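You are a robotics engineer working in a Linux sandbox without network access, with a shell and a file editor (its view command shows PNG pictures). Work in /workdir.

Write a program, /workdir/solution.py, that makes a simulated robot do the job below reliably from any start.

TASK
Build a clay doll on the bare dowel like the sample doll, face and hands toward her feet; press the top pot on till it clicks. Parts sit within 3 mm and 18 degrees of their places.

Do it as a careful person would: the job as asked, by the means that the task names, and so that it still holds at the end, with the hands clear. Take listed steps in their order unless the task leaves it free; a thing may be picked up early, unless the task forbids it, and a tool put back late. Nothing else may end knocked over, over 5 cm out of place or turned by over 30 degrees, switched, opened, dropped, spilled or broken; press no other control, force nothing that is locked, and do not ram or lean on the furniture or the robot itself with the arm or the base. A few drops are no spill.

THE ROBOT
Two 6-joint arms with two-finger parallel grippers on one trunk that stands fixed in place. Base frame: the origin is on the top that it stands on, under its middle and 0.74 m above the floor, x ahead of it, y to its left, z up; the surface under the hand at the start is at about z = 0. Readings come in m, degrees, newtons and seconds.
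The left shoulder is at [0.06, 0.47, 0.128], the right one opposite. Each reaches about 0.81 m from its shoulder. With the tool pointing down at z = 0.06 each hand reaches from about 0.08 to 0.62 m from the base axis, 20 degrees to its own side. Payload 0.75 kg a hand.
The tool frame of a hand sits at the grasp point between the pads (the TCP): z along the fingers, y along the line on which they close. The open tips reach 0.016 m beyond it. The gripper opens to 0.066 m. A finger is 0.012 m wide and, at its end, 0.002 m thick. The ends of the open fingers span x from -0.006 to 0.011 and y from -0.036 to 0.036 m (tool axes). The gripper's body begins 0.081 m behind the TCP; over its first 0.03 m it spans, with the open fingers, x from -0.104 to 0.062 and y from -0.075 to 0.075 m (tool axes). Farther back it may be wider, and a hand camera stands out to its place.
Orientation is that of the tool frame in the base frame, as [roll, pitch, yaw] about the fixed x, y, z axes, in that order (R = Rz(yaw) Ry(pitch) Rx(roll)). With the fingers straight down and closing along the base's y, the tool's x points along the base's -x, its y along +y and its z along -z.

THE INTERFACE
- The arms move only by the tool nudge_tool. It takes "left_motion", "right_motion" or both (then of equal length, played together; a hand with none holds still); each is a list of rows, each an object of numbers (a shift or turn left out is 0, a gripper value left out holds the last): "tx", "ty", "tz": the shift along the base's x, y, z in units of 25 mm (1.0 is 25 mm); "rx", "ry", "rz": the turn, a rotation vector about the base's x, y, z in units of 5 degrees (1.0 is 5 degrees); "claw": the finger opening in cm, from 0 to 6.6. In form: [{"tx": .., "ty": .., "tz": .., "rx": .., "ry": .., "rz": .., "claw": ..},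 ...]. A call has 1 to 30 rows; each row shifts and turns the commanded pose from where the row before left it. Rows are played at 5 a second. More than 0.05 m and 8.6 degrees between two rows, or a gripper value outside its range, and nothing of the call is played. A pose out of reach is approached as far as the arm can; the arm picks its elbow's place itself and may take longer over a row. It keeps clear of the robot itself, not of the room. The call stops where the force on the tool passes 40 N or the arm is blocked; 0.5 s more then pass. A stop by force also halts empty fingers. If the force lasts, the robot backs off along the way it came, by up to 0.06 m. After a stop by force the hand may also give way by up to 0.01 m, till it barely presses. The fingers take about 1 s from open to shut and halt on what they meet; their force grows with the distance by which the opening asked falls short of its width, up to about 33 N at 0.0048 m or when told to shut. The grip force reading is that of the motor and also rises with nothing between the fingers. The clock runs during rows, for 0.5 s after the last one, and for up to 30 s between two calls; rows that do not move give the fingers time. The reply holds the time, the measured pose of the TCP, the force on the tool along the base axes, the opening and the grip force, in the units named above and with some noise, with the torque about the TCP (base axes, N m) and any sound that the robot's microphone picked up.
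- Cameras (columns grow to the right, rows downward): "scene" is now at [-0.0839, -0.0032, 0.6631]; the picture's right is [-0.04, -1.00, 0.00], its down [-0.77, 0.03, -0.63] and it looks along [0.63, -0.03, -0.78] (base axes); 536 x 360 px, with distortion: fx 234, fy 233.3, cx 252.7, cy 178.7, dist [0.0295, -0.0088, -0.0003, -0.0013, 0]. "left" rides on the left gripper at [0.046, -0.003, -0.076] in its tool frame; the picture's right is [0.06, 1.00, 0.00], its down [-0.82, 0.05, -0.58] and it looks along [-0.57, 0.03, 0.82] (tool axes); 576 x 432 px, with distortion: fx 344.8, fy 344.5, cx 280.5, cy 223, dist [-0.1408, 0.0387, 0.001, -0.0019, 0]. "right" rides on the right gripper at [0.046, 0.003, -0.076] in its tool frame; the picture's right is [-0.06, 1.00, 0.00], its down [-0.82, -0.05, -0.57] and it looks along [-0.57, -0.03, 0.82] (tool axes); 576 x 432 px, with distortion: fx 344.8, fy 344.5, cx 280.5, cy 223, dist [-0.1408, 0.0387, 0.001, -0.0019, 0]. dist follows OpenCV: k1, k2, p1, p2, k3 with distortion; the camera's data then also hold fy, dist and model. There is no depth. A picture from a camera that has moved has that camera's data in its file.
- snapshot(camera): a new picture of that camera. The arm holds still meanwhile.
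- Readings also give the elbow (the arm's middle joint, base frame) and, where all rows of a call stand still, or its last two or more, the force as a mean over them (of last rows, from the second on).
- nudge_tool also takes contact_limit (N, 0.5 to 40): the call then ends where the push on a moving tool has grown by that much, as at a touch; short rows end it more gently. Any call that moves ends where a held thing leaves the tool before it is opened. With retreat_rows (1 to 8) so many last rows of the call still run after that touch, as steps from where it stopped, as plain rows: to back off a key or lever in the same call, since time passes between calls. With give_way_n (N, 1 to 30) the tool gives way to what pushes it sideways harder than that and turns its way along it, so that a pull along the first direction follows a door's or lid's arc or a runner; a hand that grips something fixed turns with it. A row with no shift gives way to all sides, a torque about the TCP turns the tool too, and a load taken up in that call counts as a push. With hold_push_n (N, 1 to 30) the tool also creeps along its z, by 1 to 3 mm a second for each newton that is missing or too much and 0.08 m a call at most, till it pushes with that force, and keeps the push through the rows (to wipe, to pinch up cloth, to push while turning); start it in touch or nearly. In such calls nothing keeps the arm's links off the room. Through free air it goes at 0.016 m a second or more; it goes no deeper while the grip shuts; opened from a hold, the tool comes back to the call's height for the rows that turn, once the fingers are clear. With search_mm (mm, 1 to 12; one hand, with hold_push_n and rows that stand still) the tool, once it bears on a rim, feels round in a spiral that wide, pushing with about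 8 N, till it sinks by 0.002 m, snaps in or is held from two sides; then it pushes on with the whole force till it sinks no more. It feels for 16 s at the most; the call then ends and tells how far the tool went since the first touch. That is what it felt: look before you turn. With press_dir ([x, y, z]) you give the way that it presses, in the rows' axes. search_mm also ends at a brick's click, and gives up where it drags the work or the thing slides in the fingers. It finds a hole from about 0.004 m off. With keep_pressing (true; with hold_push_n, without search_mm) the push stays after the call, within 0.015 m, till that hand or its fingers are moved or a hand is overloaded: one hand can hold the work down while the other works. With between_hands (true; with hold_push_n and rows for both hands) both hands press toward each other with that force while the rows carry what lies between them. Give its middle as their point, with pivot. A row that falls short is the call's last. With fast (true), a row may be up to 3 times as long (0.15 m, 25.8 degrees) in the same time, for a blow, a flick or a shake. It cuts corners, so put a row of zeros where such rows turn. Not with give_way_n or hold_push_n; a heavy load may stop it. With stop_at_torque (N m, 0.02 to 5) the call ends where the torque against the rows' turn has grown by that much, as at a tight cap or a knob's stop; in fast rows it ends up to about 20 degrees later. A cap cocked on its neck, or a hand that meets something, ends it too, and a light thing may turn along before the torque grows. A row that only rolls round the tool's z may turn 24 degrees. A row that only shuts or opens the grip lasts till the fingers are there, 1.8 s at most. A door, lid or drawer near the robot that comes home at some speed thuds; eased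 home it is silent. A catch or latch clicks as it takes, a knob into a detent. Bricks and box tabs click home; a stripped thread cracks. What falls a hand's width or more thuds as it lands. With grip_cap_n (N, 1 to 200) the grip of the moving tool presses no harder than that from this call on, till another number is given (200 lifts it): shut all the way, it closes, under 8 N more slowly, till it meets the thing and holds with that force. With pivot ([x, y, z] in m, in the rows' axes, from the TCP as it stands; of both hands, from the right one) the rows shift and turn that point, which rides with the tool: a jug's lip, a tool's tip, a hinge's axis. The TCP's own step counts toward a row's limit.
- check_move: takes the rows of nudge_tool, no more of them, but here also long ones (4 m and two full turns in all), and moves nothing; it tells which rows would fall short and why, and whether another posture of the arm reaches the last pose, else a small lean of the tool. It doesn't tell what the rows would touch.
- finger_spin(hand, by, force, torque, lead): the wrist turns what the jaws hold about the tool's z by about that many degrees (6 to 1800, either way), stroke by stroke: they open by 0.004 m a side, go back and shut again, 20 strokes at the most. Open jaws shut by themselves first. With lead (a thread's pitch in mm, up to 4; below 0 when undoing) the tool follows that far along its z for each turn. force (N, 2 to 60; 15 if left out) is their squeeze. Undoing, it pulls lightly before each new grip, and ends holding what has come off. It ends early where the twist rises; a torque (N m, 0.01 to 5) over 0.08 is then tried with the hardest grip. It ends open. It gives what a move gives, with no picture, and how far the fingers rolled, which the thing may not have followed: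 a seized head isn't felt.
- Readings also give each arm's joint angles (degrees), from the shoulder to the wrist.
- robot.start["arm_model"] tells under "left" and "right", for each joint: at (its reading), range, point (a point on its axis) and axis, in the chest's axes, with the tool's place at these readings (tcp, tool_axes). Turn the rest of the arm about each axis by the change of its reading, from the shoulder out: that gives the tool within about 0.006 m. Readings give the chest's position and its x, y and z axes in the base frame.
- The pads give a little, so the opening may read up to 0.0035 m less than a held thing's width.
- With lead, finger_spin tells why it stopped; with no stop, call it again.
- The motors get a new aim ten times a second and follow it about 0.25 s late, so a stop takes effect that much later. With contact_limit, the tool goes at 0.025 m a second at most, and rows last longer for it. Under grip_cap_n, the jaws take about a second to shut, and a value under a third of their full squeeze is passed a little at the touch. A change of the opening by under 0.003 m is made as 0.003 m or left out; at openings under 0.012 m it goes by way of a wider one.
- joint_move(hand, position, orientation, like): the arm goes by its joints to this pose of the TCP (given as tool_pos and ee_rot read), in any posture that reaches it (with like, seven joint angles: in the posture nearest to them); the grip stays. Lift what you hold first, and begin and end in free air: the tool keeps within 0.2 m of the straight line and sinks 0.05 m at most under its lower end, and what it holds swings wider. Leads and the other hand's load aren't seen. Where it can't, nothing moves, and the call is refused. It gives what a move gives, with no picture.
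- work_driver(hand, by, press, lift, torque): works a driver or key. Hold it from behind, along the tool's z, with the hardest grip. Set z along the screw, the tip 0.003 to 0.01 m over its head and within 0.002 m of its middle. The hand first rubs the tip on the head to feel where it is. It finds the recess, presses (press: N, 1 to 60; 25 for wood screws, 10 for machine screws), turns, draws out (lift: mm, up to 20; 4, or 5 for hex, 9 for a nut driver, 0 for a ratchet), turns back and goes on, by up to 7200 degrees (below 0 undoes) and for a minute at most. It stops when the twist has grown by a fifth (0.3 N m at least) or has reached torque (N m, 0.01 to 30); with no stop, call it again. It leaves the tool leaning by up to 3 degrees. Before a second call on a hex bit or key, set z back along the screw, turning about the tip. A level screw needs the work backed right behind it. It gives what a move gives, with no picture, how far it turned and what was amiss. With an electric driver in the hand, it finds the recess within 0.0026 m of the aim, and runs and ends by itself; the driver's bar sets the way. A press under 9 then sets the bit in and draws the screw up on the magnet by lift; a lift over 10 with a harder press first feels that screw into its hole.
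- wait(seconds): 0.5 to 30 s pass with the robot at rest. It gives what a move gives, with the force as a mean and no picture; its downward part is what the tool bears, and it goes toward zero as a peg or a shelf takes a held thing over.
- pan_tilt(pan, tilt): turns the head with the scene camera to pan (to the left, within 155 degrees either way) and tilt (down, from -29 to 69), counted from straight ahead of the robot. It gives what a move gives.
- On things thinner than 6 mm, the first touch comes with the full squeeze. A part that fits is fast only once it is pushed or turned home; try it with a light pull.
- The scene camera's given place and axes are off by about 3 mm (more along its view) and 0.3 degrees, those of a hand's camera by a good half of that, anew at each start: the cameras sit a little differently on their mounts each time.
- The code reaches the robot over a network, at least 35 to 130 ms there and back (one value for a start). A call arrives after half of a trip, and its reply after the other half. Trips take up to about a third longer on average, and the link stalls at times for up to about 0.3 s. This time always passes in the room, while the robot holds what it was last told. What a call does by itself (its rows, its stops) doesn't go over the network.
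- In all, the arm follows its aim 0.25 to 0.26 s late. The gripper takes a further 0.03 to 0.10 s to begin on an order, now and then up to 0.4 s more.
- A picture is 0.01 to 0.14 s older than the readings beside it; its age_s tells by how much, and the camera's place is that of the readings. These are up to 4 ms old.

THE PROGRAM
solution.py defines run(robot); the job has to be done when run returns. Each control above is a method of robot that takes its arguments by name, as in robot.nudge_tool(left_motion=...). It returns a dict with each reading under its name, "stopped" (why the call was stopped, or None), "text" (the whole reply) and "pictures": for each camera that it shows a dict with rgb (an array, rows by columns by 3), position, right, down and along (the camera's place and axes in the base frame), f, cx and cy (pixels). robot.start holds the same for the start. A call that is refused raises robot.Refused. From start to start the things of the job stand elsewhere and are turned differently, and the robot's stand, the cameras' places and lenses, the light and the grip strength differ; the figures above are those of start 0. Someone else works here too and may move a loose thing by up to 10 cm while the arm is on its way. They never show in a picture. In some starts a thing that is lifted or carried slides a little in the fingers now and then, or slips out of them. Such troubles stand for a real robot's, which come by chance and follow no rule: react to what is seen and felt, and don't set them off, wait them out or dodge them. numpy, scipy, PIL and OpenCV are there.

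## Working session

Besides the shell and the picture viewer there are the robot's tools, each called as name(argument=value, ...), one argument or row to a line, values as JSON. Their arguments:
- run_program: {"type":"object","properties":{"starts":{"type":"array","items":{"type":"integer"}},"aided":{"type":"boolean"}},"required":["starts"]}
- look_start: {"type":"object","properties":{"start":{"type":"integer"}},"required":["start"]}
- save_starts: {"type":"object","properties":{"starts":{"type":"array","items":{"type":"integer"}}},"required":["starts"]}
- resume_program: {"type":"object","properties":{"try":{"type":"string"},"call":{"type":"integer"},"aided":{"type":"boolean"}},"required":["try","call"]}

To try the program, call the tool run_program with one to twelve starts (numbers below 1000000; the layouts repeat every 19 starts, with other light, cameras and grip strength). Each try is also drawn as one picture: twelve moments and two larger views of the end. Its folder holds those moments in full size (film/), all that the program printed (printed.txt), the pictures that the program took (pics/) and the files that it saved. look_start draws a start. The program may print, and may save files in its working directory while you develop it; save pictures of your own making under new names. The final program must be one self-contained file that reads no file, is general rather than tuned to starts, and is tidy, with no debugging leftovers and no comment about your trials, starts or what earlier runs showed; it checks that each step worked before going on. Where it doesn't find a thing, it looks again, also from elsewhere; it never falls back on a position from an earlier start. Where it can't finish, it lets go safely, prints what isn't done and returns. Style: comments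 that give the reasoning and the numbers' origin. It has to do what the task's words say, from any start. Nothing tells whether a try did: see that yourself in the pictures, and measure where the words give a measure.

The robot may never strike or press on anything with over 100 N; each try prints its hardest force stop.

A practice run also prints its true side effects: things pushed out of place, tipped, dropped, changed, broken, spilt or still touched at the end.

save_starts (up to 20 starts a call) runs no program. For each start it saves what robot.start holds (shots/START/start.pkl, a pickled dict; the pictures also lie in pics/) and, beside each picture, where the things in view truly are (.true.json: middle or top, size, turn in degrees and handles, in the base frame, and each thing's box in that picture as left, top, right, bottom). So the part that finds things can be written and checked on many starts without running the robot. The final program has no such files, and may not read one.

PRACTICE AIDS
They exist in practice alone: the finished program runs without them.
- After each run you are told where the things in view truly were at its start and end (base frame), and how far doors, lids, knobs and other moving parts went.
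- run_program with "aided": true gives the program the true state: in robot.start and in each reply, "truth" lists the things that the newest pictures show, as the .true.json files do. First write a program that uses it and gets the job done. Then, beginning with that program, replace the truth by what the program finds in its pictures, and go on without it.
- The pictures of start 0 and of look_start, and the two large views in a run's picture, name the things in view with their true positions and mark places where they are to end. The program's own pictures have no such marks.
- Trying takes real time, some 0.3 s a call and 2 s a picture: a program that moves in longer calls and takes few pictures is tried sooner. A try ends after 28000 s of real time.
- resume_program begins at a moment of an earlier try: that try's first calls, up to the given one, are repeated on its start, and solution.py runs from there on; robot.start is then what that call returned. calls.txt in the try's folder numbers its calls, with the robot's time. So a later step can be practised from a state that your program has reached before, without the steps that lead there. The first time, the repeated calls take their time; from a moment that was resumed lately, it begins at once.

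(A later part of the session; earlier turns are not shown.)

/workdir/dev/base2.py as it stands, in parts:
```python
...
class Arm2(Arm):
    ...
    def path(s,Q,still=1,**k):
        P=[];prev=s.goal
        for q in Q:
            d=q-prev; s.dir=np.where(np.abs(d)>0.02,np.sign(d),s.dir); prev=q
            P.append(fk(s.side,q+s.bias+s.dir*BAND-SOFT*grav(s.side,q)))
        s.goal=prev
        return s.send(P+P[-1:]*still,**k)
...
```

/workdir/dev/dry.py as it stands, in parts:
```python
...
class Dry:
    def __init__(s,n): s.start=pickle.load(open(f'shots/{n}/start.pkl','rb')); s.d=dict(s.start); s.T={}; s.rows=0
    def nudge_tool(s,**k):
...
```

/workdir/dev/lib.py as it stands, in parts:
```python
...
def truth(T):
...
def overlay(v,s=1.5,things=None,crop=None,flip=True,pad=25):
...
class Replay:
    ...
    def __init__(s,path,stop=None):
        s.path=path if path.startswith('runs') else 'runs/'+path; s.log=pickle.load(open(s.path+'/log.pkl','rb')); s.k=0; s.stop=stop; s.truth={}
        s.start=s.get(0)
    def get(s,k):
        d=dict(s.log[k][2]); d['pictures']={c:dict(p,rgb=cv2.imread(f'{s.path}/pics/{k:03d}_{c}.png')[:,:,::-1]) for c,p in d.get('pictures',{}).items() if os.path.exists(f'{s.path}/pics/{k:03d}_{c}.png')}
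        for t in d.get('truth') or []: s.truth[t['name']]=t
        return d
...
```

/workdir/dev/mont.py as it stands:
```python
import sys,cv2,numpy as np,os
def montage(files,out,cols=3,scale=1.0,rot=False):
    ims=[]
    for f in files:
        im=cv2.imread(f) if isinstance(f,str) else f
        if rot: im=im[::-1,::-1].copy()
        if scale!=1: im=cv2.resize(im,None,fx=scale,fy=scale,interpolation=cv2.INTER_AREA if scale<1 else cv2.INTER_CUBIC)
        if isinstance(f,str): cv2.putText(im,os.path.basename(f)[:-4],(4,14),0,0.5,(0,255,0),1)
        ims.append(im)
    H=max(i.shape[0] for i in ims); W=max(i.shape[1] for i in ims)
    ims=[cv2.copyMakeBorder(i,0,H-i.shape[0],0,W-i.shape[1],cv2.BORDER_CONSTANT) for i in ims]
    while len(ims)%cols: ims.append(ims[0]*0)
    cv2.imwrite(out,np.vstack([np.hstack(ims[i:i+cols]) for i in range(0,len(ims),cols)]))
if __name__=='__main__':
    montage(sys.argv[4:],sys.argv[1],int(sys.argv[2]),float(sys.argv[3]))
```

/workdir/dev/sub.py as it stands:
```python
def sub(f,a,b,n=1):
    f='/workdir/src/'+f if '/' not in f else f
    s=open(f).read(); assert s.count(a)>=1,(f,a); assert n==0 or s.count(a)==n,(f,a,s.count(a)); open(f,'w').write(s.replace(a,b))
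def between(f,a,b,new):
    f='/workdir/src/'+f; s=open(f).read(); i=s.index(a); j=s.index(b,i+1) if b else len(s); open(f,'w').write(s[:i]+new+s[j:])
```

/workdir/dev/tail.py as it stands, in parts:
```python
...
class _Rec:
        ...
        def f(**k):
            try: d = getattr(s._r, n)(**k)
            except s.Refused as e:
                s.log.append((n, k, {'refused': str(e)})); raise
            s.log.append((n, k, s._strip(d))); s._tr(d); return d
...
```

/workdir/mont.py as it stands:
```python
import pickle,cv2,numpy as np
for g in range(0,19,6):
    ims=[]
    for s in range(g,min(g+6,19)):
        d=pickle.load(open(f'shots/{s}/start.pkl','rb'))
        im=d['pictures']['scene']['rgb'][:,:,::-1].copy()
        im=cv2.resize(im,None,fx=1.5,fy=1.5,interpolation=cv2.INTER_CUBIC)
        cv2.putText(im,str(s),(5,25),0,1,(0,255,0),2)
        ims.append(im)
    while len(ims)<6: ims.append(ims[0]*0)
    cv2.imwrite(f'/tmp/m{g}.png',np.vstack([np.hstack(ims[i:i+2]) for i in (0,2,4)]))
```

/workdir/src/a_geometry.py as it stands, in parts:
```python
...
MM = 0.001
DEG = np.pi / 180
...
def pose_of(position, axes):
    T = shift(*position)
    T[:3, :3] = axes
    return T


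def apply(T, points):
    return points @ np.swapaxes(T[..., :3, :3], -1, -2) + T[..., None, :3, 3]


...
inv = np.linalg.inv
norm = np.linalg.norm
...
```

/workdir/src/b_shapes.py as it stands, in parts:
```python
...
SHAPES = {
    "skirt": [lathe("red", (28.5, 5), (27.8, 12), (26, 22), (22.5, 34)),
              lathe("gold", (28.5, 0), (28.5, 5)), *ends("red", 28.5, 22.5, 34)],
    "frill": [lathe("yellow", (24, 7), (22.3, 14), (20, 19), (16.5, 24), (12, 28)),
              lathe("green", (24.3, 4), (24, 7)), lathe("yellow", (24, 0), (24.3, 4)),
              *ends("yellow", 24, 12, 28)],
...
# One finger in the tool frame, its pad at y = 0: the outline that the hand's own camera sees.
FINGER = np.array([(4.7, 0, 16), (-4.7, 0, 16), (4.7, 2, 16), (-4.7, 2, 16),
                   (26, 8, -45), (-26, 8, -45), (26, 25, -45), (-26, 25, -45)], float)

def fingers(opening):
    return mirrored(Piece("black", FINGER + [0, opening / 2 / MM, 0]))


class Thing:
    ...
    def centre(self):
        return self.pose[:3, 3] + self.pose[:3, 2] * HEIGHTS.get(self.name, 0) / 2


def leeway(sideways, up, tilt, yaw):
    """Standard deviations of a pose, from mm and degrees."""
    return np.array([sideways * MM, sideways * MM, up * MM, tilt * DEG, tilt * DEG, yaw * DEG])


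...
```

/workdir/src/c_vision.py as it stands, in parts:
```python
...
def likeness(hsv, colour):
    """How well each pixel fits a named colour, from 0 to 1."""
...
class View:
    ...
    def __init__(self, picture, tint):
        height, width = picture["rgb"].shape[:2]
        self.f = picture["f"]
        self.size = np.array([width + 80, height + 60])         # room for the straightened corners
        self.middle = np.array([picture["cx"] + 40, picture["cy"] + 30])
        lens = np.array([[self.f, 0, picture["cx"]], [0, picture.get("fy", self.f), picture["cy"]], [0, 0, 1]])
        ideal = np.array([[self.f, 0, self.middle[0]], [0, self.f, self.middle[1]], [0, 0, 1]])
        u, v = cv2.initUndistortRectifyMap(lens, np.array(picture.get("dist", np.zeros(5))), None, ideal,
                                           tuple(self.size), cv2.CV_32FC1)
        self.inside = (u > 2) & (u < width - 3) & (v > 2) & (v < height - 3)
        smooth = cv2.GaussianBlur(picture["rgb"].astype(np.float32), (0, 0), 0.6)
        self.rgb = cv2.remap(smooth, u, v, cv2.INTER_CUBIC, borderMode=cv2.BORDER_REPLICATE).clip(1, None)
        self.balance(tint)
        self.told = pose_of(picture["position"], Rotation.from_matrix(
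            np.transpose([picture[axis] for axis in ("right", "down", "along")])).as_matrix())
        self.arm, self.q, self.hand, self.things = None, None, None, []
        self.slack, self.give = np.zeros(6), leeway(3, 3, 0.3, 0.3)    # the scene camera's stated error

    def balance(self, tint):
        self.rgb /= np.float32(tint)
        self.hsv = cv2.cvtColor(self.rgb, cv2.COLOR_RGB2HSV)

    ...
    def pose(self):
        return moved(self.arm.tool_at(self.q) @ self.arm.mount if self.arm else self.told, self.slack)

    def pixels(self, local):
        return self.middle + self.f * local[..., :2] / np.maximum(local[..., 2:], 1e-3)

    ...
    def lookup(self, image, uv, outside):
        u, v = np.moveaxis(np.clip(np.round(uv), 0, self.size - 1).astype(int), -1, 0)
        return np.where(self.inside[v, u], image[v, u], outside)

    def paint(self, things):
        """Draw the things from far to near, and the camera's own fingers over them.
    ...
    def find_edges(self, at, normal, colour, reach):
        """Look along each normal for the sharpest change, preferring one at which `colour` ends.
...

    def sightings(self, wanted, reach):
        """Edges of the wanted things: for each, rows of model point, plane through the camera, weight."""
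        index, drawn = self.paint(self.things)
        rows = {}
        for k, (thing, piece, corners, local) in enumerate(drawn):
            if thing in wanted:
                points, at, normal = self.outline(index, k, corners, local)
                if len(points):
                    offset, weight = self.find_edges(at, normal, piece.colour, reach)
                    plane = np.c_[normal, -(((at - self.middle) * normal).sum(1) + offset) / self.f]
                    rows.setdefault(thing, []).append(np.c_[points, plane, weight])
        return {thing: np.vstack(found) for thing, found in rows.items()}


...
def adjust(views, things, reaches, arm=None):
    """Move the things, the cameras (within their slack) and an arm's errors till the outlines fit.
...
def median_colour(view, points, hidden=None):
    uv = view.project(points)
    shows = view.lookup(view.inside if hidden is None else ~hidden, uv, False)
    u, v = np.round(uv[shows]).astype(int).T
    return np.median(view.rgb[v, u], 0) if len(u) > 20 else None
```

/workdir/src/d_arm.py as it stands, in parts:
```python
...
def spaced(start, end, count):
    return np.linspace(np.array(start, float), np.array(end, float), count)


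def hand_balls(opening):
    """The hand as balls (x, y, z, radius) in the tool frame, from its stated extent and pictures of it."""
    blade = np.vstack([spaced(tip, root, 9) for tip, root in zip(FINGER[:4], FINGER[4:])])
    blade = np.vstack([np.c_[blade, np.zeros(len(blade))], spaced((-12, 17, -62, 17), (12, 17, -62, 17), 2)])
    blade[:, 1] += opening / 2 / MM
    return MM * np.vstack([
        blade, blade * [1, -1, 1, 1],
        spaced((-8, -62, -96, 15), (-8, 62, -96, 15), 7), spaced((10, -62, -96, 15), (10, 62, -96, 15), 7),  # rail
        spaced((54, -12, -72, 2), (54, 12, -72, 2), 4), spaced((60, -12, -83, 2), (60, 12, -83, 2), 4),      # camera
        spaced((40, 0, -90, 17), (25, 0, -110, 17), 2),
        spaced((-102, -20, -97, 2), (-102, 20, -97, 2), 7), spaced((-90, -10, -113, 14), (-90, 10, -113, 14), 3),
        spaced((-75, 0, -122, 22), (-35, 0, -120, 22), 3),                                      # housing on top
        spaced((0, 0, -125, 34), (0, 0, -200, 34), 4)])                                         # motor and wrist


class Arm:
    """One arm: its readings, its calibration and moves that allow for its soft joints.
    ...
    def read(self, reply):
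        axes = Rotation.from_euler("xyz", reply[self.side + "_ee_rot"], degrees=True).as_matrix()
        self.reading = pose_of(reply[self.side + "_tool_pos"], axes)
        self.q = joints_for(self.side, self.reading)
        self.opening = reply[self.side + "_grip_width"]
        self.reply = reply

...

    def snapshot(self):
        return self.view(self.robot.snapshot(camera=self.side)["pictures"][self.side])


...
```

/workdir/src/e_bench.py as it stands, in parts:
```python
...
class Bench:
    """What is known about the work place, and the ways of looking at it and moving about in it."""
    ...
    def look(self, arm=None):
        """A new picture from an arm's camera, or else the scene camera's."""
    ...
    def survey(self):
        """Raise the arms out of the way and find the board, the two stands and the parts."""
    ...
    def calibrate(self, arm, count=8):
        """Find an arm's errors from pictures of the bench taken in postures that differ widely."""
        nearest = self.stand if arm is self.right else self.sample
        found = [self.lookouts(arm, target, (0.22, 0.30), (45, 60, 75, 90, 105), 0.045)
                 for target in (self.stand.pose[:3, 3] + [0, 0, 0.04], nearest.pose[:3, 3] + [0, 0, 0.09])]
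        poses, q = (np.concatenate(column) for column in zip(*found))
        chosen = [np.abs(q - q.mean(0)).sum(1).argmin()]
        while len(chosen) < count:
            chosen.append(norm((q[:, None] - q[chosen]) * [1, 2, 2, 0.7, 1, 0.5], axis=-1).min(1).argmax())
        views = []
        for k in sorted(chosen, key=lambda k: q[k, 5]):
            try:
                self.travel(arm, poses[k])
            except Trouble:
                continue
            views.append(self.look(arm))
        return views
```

run_program(
  starts=[0,3,9],
  aided=true,
)

```text
start 0: the program ran to its end; ended at 139 s after 82 calls; force stops 0; side effects: none; picture: runs/011_start0/film.png
truly, at the start (base frame, m): doll skirt middle [0.274, -0.205, 0.025], turned -47.0 degrees; doll frill middle [0.297, 0.135, 0.023], turned 88.0 degrees; doll bodice middle [0.517, 0.035, 0.018], turned -155.0 degrees; doll necklace middle [0.425, -0.07, 0.014], turned 90.0 degrees; doll head middle [0.515, -0.067, 0.018], turned 49.0 degrees; pot pad middle [0.4, 0.136, 0.014], turned 106.0 degrees; large water pot middle [0.315, -0.06, 0.025], turned 28.0 degrees; small water pot middle [0.526, -0.17, 0.013], turned 158.0 degrees; doll stand middle [0.335, 0.03, 0.115], turned 90.0 degrees; sample doll middle [0.337, 0.265, 0.122], turned 90.0 degrees; narrow project board middle [0.375, 0.03, 0.005], turned 90.0 degrees
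truly, at the end (base frame, m): doll skirt middle [0.274, -0.205, 0.025], turned -47.0 degrees; doll frill middle [0.297, 0.135, 0.023], turned 88.0 degrees; doll bodice middle [0.517, 0.035, 0.018], turned -155.0 degrees; doll necklace middle [0.425, -0.07, 0.014], turned 90.0 degrees; doll head middle [0.515, -0.067, 0.018], turned 49.0 degrees; pot pad middle [0.4, 0.136, 0.014], turned 106.0 degrees; large water pot middle [0.315, -0.06, 0.025], turned 28.0 degrees; small water pot middle [0.526, -0.17, 0.013], turned 158.0 degrees; sample doll middle [0.337, 0.265, 0.122], turned 90.0 degrees
calls 83 cpu 3

start 3: the program ran to its end; ended at 162 s after 87 calls; force stops 0; side effects: none; picture: runs/011_start3/film.png
truly, at the start (base frame, m): doll skirt middle [0.106, -0.061, 0.017], turned -78.0 degrees; doll frill middle [0.279, -0.139, 0.023], turned 156.0 degrees; doll bodice middle [0.077, -0.165, 0.018], turned -180.0 degrees; doll necklace middle [0.348, -0.011, 0.014], turned 148.0 degrees; doll head middle [0.263, -0.218, 0.027], turned -47.0 degrees; pot pad middle [0.14, -0.188, 0.005], turned 126.0 degrees; large water pot middle [0.355, -0.126, 0.025], turned 159.0 degrees; small water pot middle [0.415, -0.282, 0.013], turned -70.0 degrees; sample doll middle [0.238, 0.215, 0.122], turned 90.0 degrees; doll stand middle [0.235, -0.02, 0.115], turned 90.0 degrees; narrow project board middle [0.275, -0.02, 0.005], turned 90.0 degrees
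truly, at the end (base frame, m): doll skirt middle [0.106, -0.061, 0.017], turned -78.0 degrees; doll frill middle [0.279, -0.139, 0.023], turned 156.0 degrees; doll bodice middle [0.077, -0.165, 0.018], turned -180.0 degrees; doll necklace middle [0.348, -0.011, 0.014], turned 148.0 degrees; doll head middle [0.263, -0.218, 0.027], turned -47.0 degrees; pot pad middle [0.14, -0.188, 0.005], turned 126.0 degrees; large water pot middle [0.355, -0.126, 0.025], turned 159.0 degrees; small water pot middle [0.415, -0.282, 0.013], turned -70.0 degrees; sample doll middle [0.238, 0.215, 0.122], turned 90.0 degrees
calls 88 cpu 4

start 9: the program ran to its end; ended at 137 s after 74 calls; force stops 0; side effects: none; picture: runs/011_start9/film.png
truly, at the start (base frame, m): doll skirt middle [0.117, -0.076, 0.017], turned 73.0 degrees; doll frill middle [0.432, -0.132, 0.02], turned -171.0 degrees; doll bodice middle [0.196, -0.017, 0.018], turned 91.0 degrees; doll necklace middle [0.366, -0.079, 0.014], turned 37.0 degrees; doll head middle [0.463, 0.15, 0.018], turned 43.0 degrees; pot pad middle [0.455, 0.033, 0.005], turned 21.0 degrees; large water pot middle [0.28, -0.07, 0.025], turned 90.0 degrees; small water pot middle [0.414, -0.213, 0.022], turned 92.0 degrees; sample doll middle [0.288, 0.265, 0.122], turned 90.0 degrees; doll stand middle [0.285, 0.03, 0.115], turned 90.0 degrees; narrow project board middle [0.325, 0.03, 0.005], turned 90.0 degrees
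truly, at the end (base frame, m): doll skirt middle [0.117, -0.076, 0.017], turned 73.0 degrees; doll frill middle [0.432, -0.132, 0.02], turned -171.0 degrees; doll bodice middle [0.196, -0.017, 0.018], turned 91.0 degrees; doll necklace middle [0.366, -0.079, 0.014], turned 37.0 degrees; doll head middle [0.463, 0.15, 0.018], turned 43.0 degrees; pot pad middle [0.455, 0.033, 0.005], turned 21.0 degrees; large water pot middle [0.28, -0.07, 0.025], turned 90.0 degrees; small water pot middle [0.414, -0.213, 0.022], turned 92.0 degrees; doll stand middle [0.285, 0.03, 0.115], turned 90.0 degrees; narrow project board middle [0.325, 0.03, 0.005], turned 90.0 degrees; sample doll middle [0.288, 0.265, 0.122], turned 90.0 degrees
Traceback (most recent call last):
  File "solution.py", line 921, in run
    try: _run(r)
         ~~~~^^^
  File "solution.py", line 892, in run
    b.travel(arm, P[b.random.integers(len(P))]); b.look(arm)
    ~~~~~~~~^^^^^^^^^^^^^^^^^^^^^^^^^^^^^^^^^^^
  File "solution.py", line 761, in travel
    if not arm.follow(self.route(arm, goal), 0.02 if arm.held else 0.032):
                      ~~~~~~~~~~^^^^^^^^^^^
  File "solution.py", line 753, in route
    raise Trouble(f"no free way for the {arm.side} arm")
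<run_path>.Trouble: no free way for the left arm

calls 75 cpu 8
```

```bash
cd /workdir; python3 - <<'E'
exec(open('dev/sub.py').read())
sub('e_bench.py','''            views.append(self.look(arm))
        return views
''','''            views.append(self.look(arm))
        return self.fit_arm(arm, views)

    def fit_arm(self, arm, views):
        top = apply(self.board.pose, SHAPES["board"][0].points * [0.8, 0.9, 1])
        greys = [median_colour(view, top, view.paint(view.things)[0] > 0) for view in views]
        arm.tint = np.median([grey for grey in greys if grey is not None], 0)
        for view in views:
            view.balance(arm.tint)
            view.turn_onto([t for t in self.things if t is not self.board])
        return views
''')
sub('c_vision.py','''    def sightings(self''','''    def turn_onto(self, things):
        """Turn the camera, by up to 9 degrees, so that the things' bold colours lie where they show."""
        angles = np.arange(-9, 9.1, 0.5) * DEG
        turns = Rotation.from_rotvec(np.stack(np.meshgrid(angles, angles, angles[::3]), -1).reshape(-1, 3))
        score = 0
        for colour in ("red", "yellow", "teal", "purple", "orange", "green"):
            marks = [apply(t.pose, p.centre[None])[0] for t in things for p in t.pieces
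                     if p.colour == colour and not p.facing and np.ptp(p.points[:, 2]) > 8 * MM]
            blurred = cv2.GaussianBlur(likeness(self.hsv, colour), (0, 0), 10)
            local = apply(inv(self.pose), np.array(marks)) @ turns.as_matrix()
            score = score + self.lookup(blurred, self.pixels(local), 0).sum(1)
        self.slack = self.slack + np.r_[0, 0, 0, self.pose[:3, :3] @ turns[int(np.argmax(score))].as_rotvec()]

    def sightings(self''')
E
cat > dev/load.py <<'E'
exec(open('/workdir/dev/lib.py').read())
def load(path):
    """all views of a logged run, on a surveyed bench"""
    r=Replay(path); b=Bench(r); b.survey(); V={'right':[],'left':[]}
    for k in range(r.k+1,len(r.log)):
        n,a,_=r.log[k]; d=r.get(k)
        if 'right_tool_pos' in d:
            for arm in b.arms: arm.read(d)
        if n=='snapshot' and a['camera']!='scene':
            arm=getattr(b,a['camera']); v=arm.view(d['pictures'][arm.side]); v.things=b.things; v.k=k; v.opening=arm.opening; v.truth=dict(r.truth); V[arm.side].append(v)
    return r,b,V
E
cat > /tmp/t.py <<'E'
exec(open('/workdir/dev/load.py').read())
r,b,V=load('011_start3')
T=truth(r.truth.values())
for t in b.things:
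    if t.name in T: print(t.name,(t.pose[:3,3]-T[t.name].pose[:3,3])*1000)
t0=time.time(); b.fit_arm(b.right,V['right'][:10]); print(time.time()-t0,b.right.tint)
for v in V['right'][:10]: print(v.slack[3:]/DEG)
montage([overlay(v,1) for v in V['right'][:9]],'/tmp/a.png',3,0.8)
E
python3 /tmp/t.py
```

```text
Traceback (most recent call last):
  File "/tmp/t.py", line 2, in <module>
    r,b,V=load('011_start3')
          ~~~~^^^^^^^^^^^^^^
  File "<string>", line 4, in load
  File "/workdir/src/e_bench.py", line 194, in survey
    view = self.look()
  File "/workdir/src/e_bench.py", line 140, in look
    view = arm.snapshot() if arm else View(self.robot.snapshot(camera="scene")["pictures"]["scene"],
                                           ~~~~~~~~~~~~~~~~~~~~~~~~~~~~~~~~~~~~~~~~~~~~~~~^^^^^^^^^
KeyError: 'scene'
```

View /tmp/a.png

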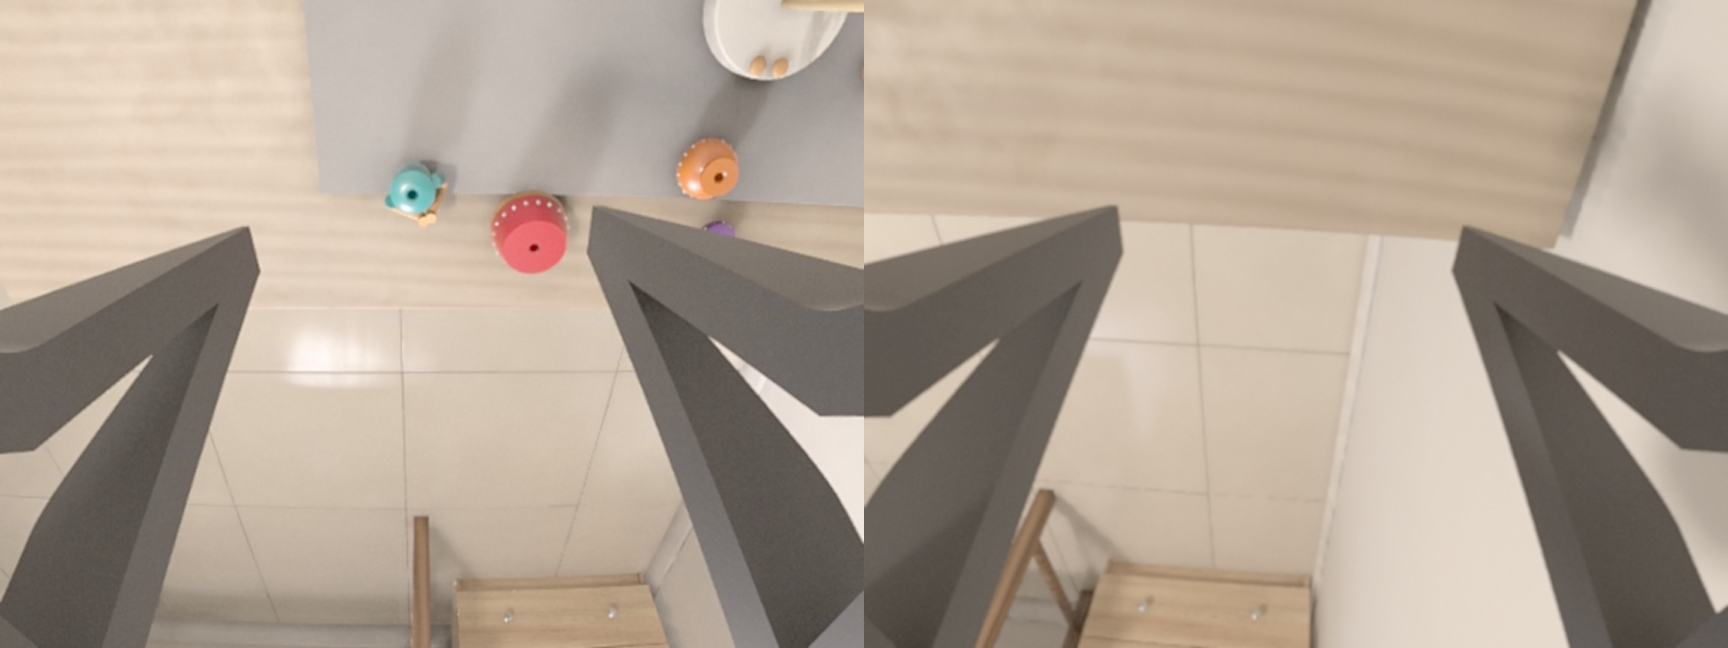

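```bash
cd /workdir; rm -f /tmp/a.png; ls runs/011_start3/pics/*.png | xargs -n1 basename | head -14 | tr '\n' ' '; head -12 runs/011_start3/calls.txt | cut -c1-100; python3 -c "
import pickle
L=pickle.load(open('runs/011_start3/log.pkl','rb')); print([(i,l[0],list(l[2].get('pictures',{}))) for i,l in enumerate(L[:12])])"
```

```text
000_left.png 000_right.png 000_scene.png 007_scene.png 011_right.png 013_right.png 016_right.png 018_right.png 021_right.png 023_right.png 025_right.png 028_right.png 030_right.png 033_right.png 1 1.2 s nudge_tool
2 2.8 s nudge_tool
3 5.2 s nudge_tool
4 7.5 s nudge_tool
5 8.7 s pan_tilt
6 8.8 s snapshot
7 16.5 s nudge_tool
8 17.2 s nudge_tool
9 17.3 s snapshot
10 20.2 s nudge_tool
11 20.2 s snapshot
12 22.3 s nudge_tool
[(0, 'start', ['scene', 'right', 'left']), (1, 'nudge_tool', []), (2, 'nudge_tool', []), (3, 'nudge_tool', []), (4, 'nudge_tool', []), (5, 'pan_tilt', []), (6, 'snapshot', ['scene']), (7, 'nudge_tool', []), (8, 'nudge_tool', []), (9, 'snapshot', ['right']), (10, 'nudge_tool', []), (11, 'snapshot', ['right'])]xargs: basename: terminated by signal 13
```

```bash
cd /workdir; python3 - <<'E'
exec(open('dev/sub.py').read())
sub('dev/lib.py',"        s.start=s.get(0)","        F=sorted((f for f in glob.glob(s.path+'/pics/*.png') if '/000_' not in f),key=lambda f:int(os.path.basename(f).split('_')[0])); s.files={(0,c):f'{s.path}/pics/000_{c}.png' for c in('scene','left','right')}\n        s.files.update(zip([(k,c) for k,l in enumerate(s.log) if k for c in l[2].get('pictures',{})],F))\n        s.start=s.get(0)")
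sub('dev/lib.py',"""{c:dict(p,rgb=cv2.imread(f'{s.path}/pics/{k:03d}_{c}.png')[:,:,::-1]) for c,p in d.get('pictures',{}).items() if os.path.exists(f'{s.path}/pics/{k:03d}_{c}.png')}""","""{c:dict(p,rgb=cv2.imread(s.files[k,c])[:,:,::-1]) for c,p in d.get('pictures',{}).items()}""")
E
python3 /tmp/t.py
```

```text
board [5. 5. 0.]
stand [-3.  4.  0.]
sample [2.5 0.  0. ]
frill [1. 3. 0.]
skirt [6. 0. 0.]
large pot [6. 2. 0.]
pad [5. 1. 0.]
bodice [ 8.  -3.5  0. ]
small pot [9. 2. 0.]
head [ 3.75 11.43  0.  ]
necklace [7. 1. 0.]Traceback (most recent call last):
  File "/tmp/t.py", line 6, in <module>
    t0=time.time(); b.fit_arm(b.right,V['right'][:10]); print(time.time()-t0,b.right.tint)
                    ~~~~~~~~~^^^^^^^^^^^^^^^^^^^^^^^^^
  File "/workdir/src/e_bench.py", line 240, in fit_arm
    greys = [median_colour(view, top, view.paint(view.things)[0] > 0) for view in views]
             ~~~~~~~~~~~~~^^^^^^^^^^^^^^^^^^^^^^^^^^^^^^^^^^^^^^^^^^^
  File "/workdir/src/c_vision.py", line 256, in median_colour
    return np.median(view.rgb[v, u], 0) if len(u) > 20 else None
                     ~~~~~~~~^^^^^^
IndexError: index 812 is out of bounds for axis 1 with size 656
```

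View /tmp/a.png

```text
The path /tmp/a.png does not exist. Please provide a valid path.
```

```bash
cd /workdir; python3 - <<'E'
exec(open('dev/sub.py').read())
sub('c_vision.py',"        smooth = cv2","        self.inside[[0, -1]] = self.inside[:, [0, -1]] = False\n        smooth = cv2")
E
python3 /tmp/t.py | tail -11
```

```text
0.6963067054748535 [142.43 127.8  113.81]
[-0.83  2.54 -4.51]
[ 0.87  3.46 -4.62]
[-1.47  3.65 -3.32]
[ 1.17  5.45 -4.6 ]
[-1.13  6.18 -6.91]
[-0.14  4.02 -5.15]
[-0.82  3.42 -4.57]
[-0.08  0.13 -7.1 ]
[ 1.15  3.21 -9.58]
[-1.78  1.55 -2.44]
```

View /tmp/a.png

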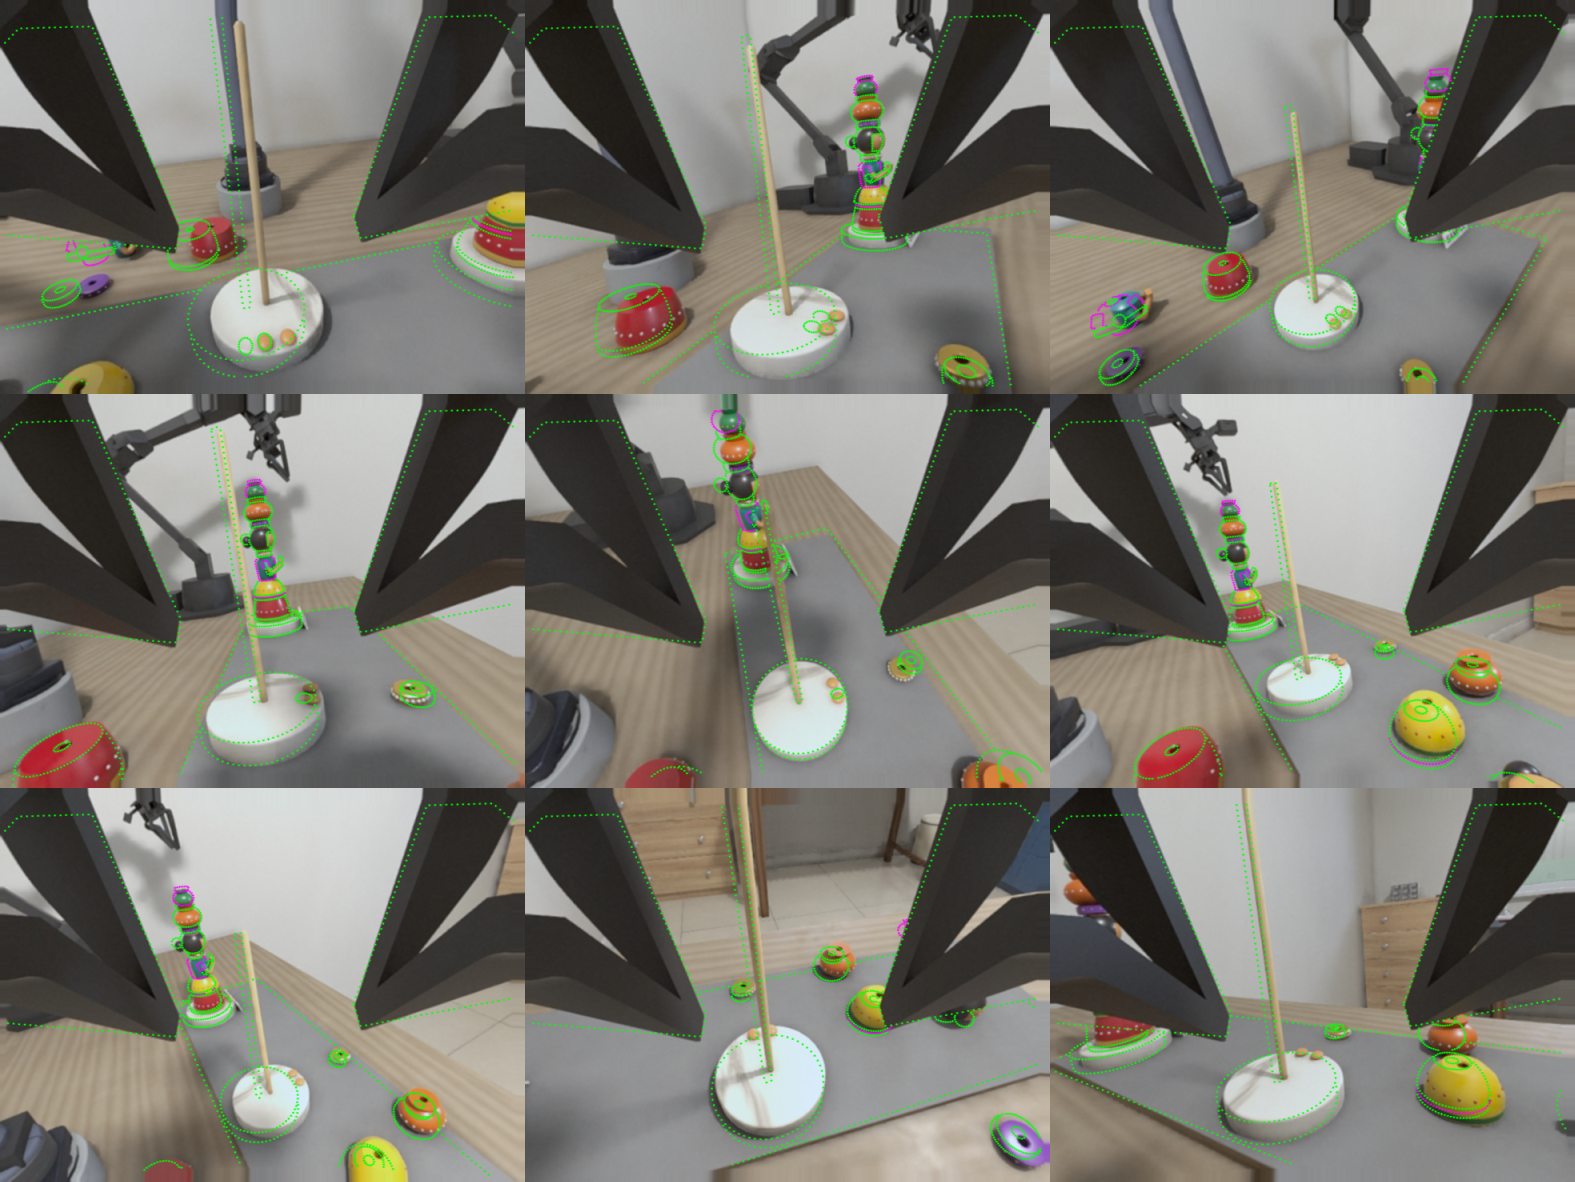

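```bash
cd /workdir; rm -f /tmp/a.png; cat > dev/fitfinger.py <<'E'
exec(open('/workdir/dev/load.py').read())
from scipy.optimize import least_squares
data=[]  # (group, view, opening, mount)
class R0:
    def __init__(s,d): s.start=d
g=0
for n in sorted(int(s) for s in os.listdir('shots')):
    st=pickle.load(open(f'shots/{n}/start.pkl','rb'))
    for side in ('right','left'):
        a=Arm(R0(st),side); a.tint=np.median(st['pictures'][side]['rgb'].reshape(-1,3),0); data.append((g,a.view(st['pictures'][side]),a.opening,a.mount)); g+=1
for run in ('011_start0','011_start3','011_start9'):
    r,b,V=load(run)
    for arm in b.arms:
        for v in V[arm.side][-4:]:
            v.balance(np.array([140,128,114.])); data.append((g,v,v.opening,arm.mount))
        g+=1
# three silhouette lines of a finger: tip edge a-b, inner edge b-c, outer edge d-e
def lines(p):
    a=[p[0],p[1],p[2]]; b=[p[3],p[1],p[2]]; c=[p[4],p[5],-35]; d=[p[0],p[1]+p[6],p[2]]; e=[p[7],p[8],-15]
    return [(a,b,(.2,.8)),(b,c,(.05,.9)),(e,d,(.1,.93))]
p=np.array([4.7,0,16,-4.7,-22,7,1,12,22.]); D=np.zeros((g,3))
def samples(p,w,mount,dl):
    P=[];Q=[]
    for sg in (1,-1):
        for a,b,(t0,t1) in lines(p):
            a,b=np.array(a),np.array(b); t=np.linspace(t0,t1,10)[:,None]; f=lambda X:(X+[0,w*500,0])*[1,sg,1]*MM-dl*MM
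            P.append(f(a+t*(b-a))); Q.append(np.tile((b-a)*[1,sg,1]*sg*MM*.01,(10,1)))
    P=np.vstack(P); return apply(inv(mount),P),apply(inv(mount),P+np.vstack(Q))
for reach in (25,15,8,4,2,2):
    M=[]
    for gi,v,w,m in data:
        A,B=samples(p,w,m,D[gi]); at=v.pixels(A); t=v.pixels(B)-at; n=t[:,::-1]*[1,-1]/norm(t,axis=1)[:,None]
        n*=np.sign((n[0]*(v.middle-at[0]))[0]) if w>.02 else SG
        if w>.02: SG=np.sign((t[0,1])*n[0,0])
        o,wt=v.find_edges(at,n,'black',reach); wt=wt*v.lookup(v.inside,at,0)*(w>.005 or np.repeat([0,0,1,0,0,1],10))
        M.append((at+n*o[:,None],wt))
    def res(x,only=None):
        out=[]
        for (gi,v,w,m),(uv,wt) in zip(data,M):
            A,B=samples(x[:9],w,m,x[9:12] if only else D[gi]) if only is None or only[0]==gi else (None,None)
            if A is None: continue
            at=v.pixels(A); t=v.pixels(B)-at; out.append(((uv-at)*t[:,::-1]*[1,-1]).sum(1)/norm(t,axis=1)*wt)
        return np.concatenate(out)
    for it in range(3):
        p=least_squares(res,p,loss='cauchy',f_scale=reach/3,max_nfev=6).x
        for gi in range(g): D[gi]=least_squares(lambda d:np.r_[res(np.r_[p,d],(gi,)),d*.1],D[gi],loss='cauchy',f_scale=reach/3,max_nfev=6).x
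        mu=D.mean(0); D-=mu; p-=[mu[0],0,mu[2],mu[0],mu[0],0,0,mu[0],0]
    print(reach,p,D.std(0),mu,np.median(np.abs(res(p))))
print(D[0:78:2].mean(0),D[1:78:2].mean(0)); print(D[:8].ravel(),D[-6:].ravel())
for (gi,v,w,m),r_ in zip(data[-24:],np.split(res(p),len(data))[-24:]): print(gi,w,r_.reshape(6,10).mean(1))
E
time python3 dev/fitfinger.py
```

```text
25 [  8.54   0.07  15.32  -1.79 -19.68   4.91  -0.79  14.9   12.56] [1.43 1.2  1.96] [-0.01  0.11 -0.02] 0.5673468590886874
15 [  8.54  -0.03  15.38  -1.6  -19.44   4.81  -0.11  14.78  13.57] [1.43 1.19 1.89] [-0.    0.13 -0.01] 0.4774316371952112
8 [  8.65  -0.12  15.14  -1.48 -19.42   4.8    0.56  14.87  13.29] [1.45 1.19 1.86] [-0.    0.14 -0.  ] 0.447288089892271
4 [  8.8   -0.12  15.14  -1.47 -19.43   4.8    0.34  14.82  13.44] [1.45 1.19 1.85] [-0.    0.14 -0.  ] 0.42709847564763537
2 [  8.81  -0.11  15.15  -1.48 -19.43   4.81   0.34  14.74  13.74] [1.46 1.19 1.86] [-0.01  0.14  0.01] 0.4258492126634798
2 [  8.78  -0.11  15.15  -1.48 -19.46   4.82   0.48  14.74  13.73] [1.46 1.19 1.86] [-0.01  0.14  0.01] 0.42880033246721694
[-0.01 -0.05 -0.26] [-0.05  0.02  0.29]
[ 4.02 -0.24 -2.66  1.02 -0.99 -2.1  -0.97  0.16 -0.52  0.13  0.84  1.15 -1.63 -1.7  -0.23 -1.28  0.22 -0.    1.48 -0.43  0.12 -1.18 -0.17  3.58] [ 3.97 -0.27 -2.56  1.04 -0.99 -2.04  1.46 -0.44  0.18 -1.2  -0.2   3.62 -1.35  1.9   0.67 -1.4   1.19 -1.12]
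78 0.0449 [-0.21 -0.37 -0.07  0.58  0.82 -0.23]
78 0.0251 [-0.28 -0.6  -0.28  0.19  0.53 -0.26]
78 0.0 [0.   0.   0.72 0.   0.   0.8 ]
78 0.066 [-0.48 -0.89  0.4   0.27  0.41 -0.17]
79 0.0449 [-0.21 -0.14  0.35  0.71  0.39 -0.89]
79 0.0251 [-0.6  -0.41  0.16  0.35  0.39 -1.02]
79 0.0 [0.   0.   1.38 0.   0.   0.39]
79 0.0657 [-0.55 -0.68  0.58  0.21  0.38 -0.55]
80 0.045 [-0.68 -0.31 -0.35  0.67  0.31  0.03]
80 0.025 [-0.34 -0.23 -0.61  0.69  0.51 -0.14]
80 0.0 [0.   0.   0.66 0.   0.   0.9 ]
80 0.066 [-0.81 -0.6  -0.22  0.72  0.22  0.15]
81 0.045 [-0.33 -0.48  0.45  0.12  0.74 -1.47]
81 0.025 [-0.25 -0.33 -0.05  0.3   0.79 -1.61]
81 0.0 [0.   0.   1.13 0.   0.   0.13]
81 0.066 [-0.34 -0.78  0.78  0.06  0.71 -1.41]
82 0.0451 [-0.33 -0.7  -0.11  0.35  0.4  -0.07]
82 0.0252 [-0.37 -0.47 -0.24  0.15  0.27 -0.11]
82 0.0 [0.   0.   0.34 0.   0.   0.36]
82 0.0659 [-0.3  -0.57 -0.08  0.7   0.35 -0.04]
83 0.0659 [-0.55 -0.48  0.34  0.45  0.12 -0.28]
83 0.0659 [-0.56 -0.42  0.39  0.45  0.49 -0.27]
83 0.0659 [-0.56 -0.37  0.09  0.4   0.19 -0.14]
83 0.0659 [-0.43 -0.32  0.21  0.54  0.57 -0.21]
real	0m26.866s
user	0m34.222s
sys	0m1.704s
```

```bash
cd /workdir; python3 - <<'E'
exec(open('dev/sub.py').read())
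between('b_shapes.py','FINGER = np','\n\ndef fingers','''FINGER = np.array([(8.8, 0, 15.2), (-1.5, 0, 15.2), (8.8, 0.4, 15.2), (-1.5, 0.4, 15.2),
                   (33.8, 6.8, -55), (-26.6, 6.8, -55), (22.6, 31, -55), (-15.4, 31, -55)])
''')
sub('d_arm.py','spaced((-12, 17, -62, 17), (12, 17, -62, 17), 2)','spaced((-8, 20, -66, 17), (15, 20, -66, 17), 2)')
sub('d_arm.py','''    def snapshot(self):''','''    def find_mount(self, views):
        """Place the camera on the hand by where the fingers show in its pictures."""
        found = []
        for view in views:
            hand, others = view.hand, view.things
            hand.pose = hand.home = view.pose @ inv(self.mount)
            hand.give, view.things = leeway(4, 4, 0.01, 0.01), [hand]
            adjust([view], [hand], (20, 10, 5, 2))
            found.append((inv(hand.pose) @ view.pose)[:3, 3])
            view.things, view.slack = others, np.zeros(6)
        self.mount = pose_of(np.median(found, 0), self.mount[:3, :3])

    def snapshot(self):''')
sub('e_bench.py','''            view.balance(arm.tint)
            view.turn_onto([t for t in self.things if t is not self.board])
        return views
''','''            view.balance(arm.tint)
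        arm.find_mount(views)
        marks = [t for t in self.things if t.name not in ("head", "bodice")]
        adjust([self.overview], marks, (4, 3, 2))
        for reaches in ((20, 14), (14, 10, 7)):
            for view in views:
                view.slack = np.zeros(6)
                view.turn_onto(self.things)
            adjust([self.overview] + views, marks, reaches, arm)
        shares = adjust([self.overview] + views, marks, (5, 3, 2, 2), arm)
        arm.calibrated = True
        return shares
''')
E
cat > /tmp/t.py <<'E'
exec(open('/workdir/dev/load.py').read())
for run in sys.argv[1:]:
  r,b,V=load(run)
  T=truth(r.truth.values())
  for arm in b.arms:
    W=V[arm.side][:10]
    t0=time.time(); sh=b.fit_arm(arm,W); print(run,arm.side,'%.1fs'%(time.time()-t0),arm.errors[:6]/DEG,arm.errors[6:]/MM,(arm.mount-arm.told_mount)[:3,3]/MM)
    print('  slack rms',np.sqrt(np.mean([(v.slack/np.repeat([MM,DEG],3))**2 for v in W],0)),b.overview.slack/np.repeat([MM,DEG],3))
    print('  ',' '.join('%s %.2f %s'%(t.name[:3],sh[t],np.round((t.pose[:3,3]-T[t.name].pose[:3,3])*1000,1)) for t in sh if t.name in T))
    if arm.side=='right' and run==sys.argv[1]: montage([overlay(v,1) for v in W[:6]],'/tmp/a.png',3,0.9)
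E
python3 /tmp/t.py 011_start3 011_start0 011_start9
```

```text
011_start3 right 3.0s [-1.05 -0.39  0.38  2.81  1.7   4.63] [-0.4   1.19 -1.44] [ 1.77 -0.4   1.4 ]
  slack rms [0.33 0.27 0.11 0.09 0.1  0.09] [-4.92  3.47  0.69  0.02  0.39 -0.66]
   boa 0.96 [-5.3  1.9  0.1] sta 0.77 [-5.4  2.2 -0.3] sam 0.68 [-3.4  3.1  0.2] fri 0.46 [-5.3  1.5  2.1] ski 0.72 [-6.1  3.8  0.3] lar 0.41 [-0.3 -4.3  2.2] pad 0.55 [-6.5  2.1 -0.4] sma 0.70 [-5.3 -1.8 -0.6] nec 0.54 [-4.6  2.1  0.6]
011_start3 left 3.0s [-1.05 -0.19 -0.08  1.08 -5.62  1.82] [ 1.69 -0.12 -1.75] [-0.52  0.07  6.68]
  slack rms [0.31 0.49 0.29 0.17 0.14 0.08] [ 7.81  0.72 -1.73  0.05 -0.1  -0.89]
   boa 0.92 [12.8 -1.8  0.2] sta 0.85 [12.7 -1.6 -0.2] sam 0.64 [15.7 -1.2  0.5] fri 0.67 [11.5 -3.5  0.8] ski 0.77 [12.2 -0.  -0.2] lar 0.85 [11.6 -3.2  1.1] pad 0.56 [10.1  1.6  3.6] sma 0.85 [ 9.6 -4.3  1.2] nec 0.61 [14.4 -3.6  0.3]
011_start0 right 3.4s [-1.22  0.08 -0.39  1.94  4.08 -2.54] [-1.79  1.02 -0.87] [ 4.19 -0.06 -1.98]
  slack rms [0.47 0.25 0.24 0.14 0.07 0.13] [-5.71  1.43  0.94  0.01  0.3  -0.63]
   boa 0.91 [-4.5 -0.1  0.1] sta 0.87 [-4.6  0.9 -0.3] sam 0.67 [0.2 1.4 0.1] fri 0.49 [-2.5  2.5  0.9] ski 0.55 [-0.2 -9.2 -8.2] lar 0.77 [-6.5  1.1  0.5] pad 0.48 [-0.6  2.4 -3.2] sma 0.50 [ 4.  -7.1  5.8] nec 0.53 [-4.4 -0.8  0.7]
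011_start0 left 3.6s [ 0.13 -0.08  0.24  0.03 -1.04  5.2 ] [ 0.77  0.79 -4.41] [ 1.42 -0.82  2.37]
  slack rms [0.15 0.19 0.17 0.04 0.04 0.02] [ 0.79 -1.43  0.08 -0.21  0.12  0.16]
   boa 0.94 [ 3.6  1.4 -0.2] sta 0.89 [ 3.5  1.6 -0.3] sam 0.64 [3.3 1.2 0.5] fri 0.61 [3.  0.9 0.6] ski 0.82 [8.8 1.6 1.8] lar 0.84 [3.9 1.3 0.1] pad 0.70 [ 3.1  2.2 -0.4] sma 0.71 [ 6.4 -0.6 -0.2] nec 0.63 [ 5.3  0.1 -0.8]
011_start9 right 3.5s [ 0.04  0.18 -0.16 -1.49  3.16  2.55] [-0.68  0.25 -5.45] [-0.43  2.02  5.53]
  slack rms [0.27 0.2  0.1  0.06 0.07 0.1 ] [-5.09  1.38  2.3   0.19  0.14 -0.59]
   boa 0.95 [-5.3 -2.8  0.1] sta 0.84 [-5.5 -2.1 -0.4] sam 0.71 [-3.5 -1.7  0.3] fri 0.65 [-10.6  -4.4   1.2] ski 0.72 [-6.3 -1.1  1.6] lar 0.82 [-6.7 -2.4  0.6] pad 0.77 [-5.3 -4.2  0.1] sma 0.73 [-5.9 -5.5 -0. ] nec 0.56 [-4.6 -2.9  0.6]
011_start9 left 3.4s [-0.18  0.32  0.12  1.38  0.83 -4.02] [-0.64 -0.45 -5.79] [-0.41  1.3   4.07]
  slack rms [0.15 0.19 0.1  0.06 0.06 0.05] [-0.94  0.01  1.92  0.15  0.14  0.11]
   boa 0.91 [-1.9  0.8 -0.4] sta 0.82 [-2.2  0.6 -0.2] sam 0.61 [-3.2  0.9  0.6] fri 0.59 [-5.1  0.  -1.1] ski 0.78 [-2.8 -0.1  1.2] lar 0.80 [-2.1  0.7  0.5] pad 0.82 [-2.2  1.  -0.9] sma 0.62 [-1.2 -7.1  2.3] nec 0.69 [-1.3 -0.5 -0.4]
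```

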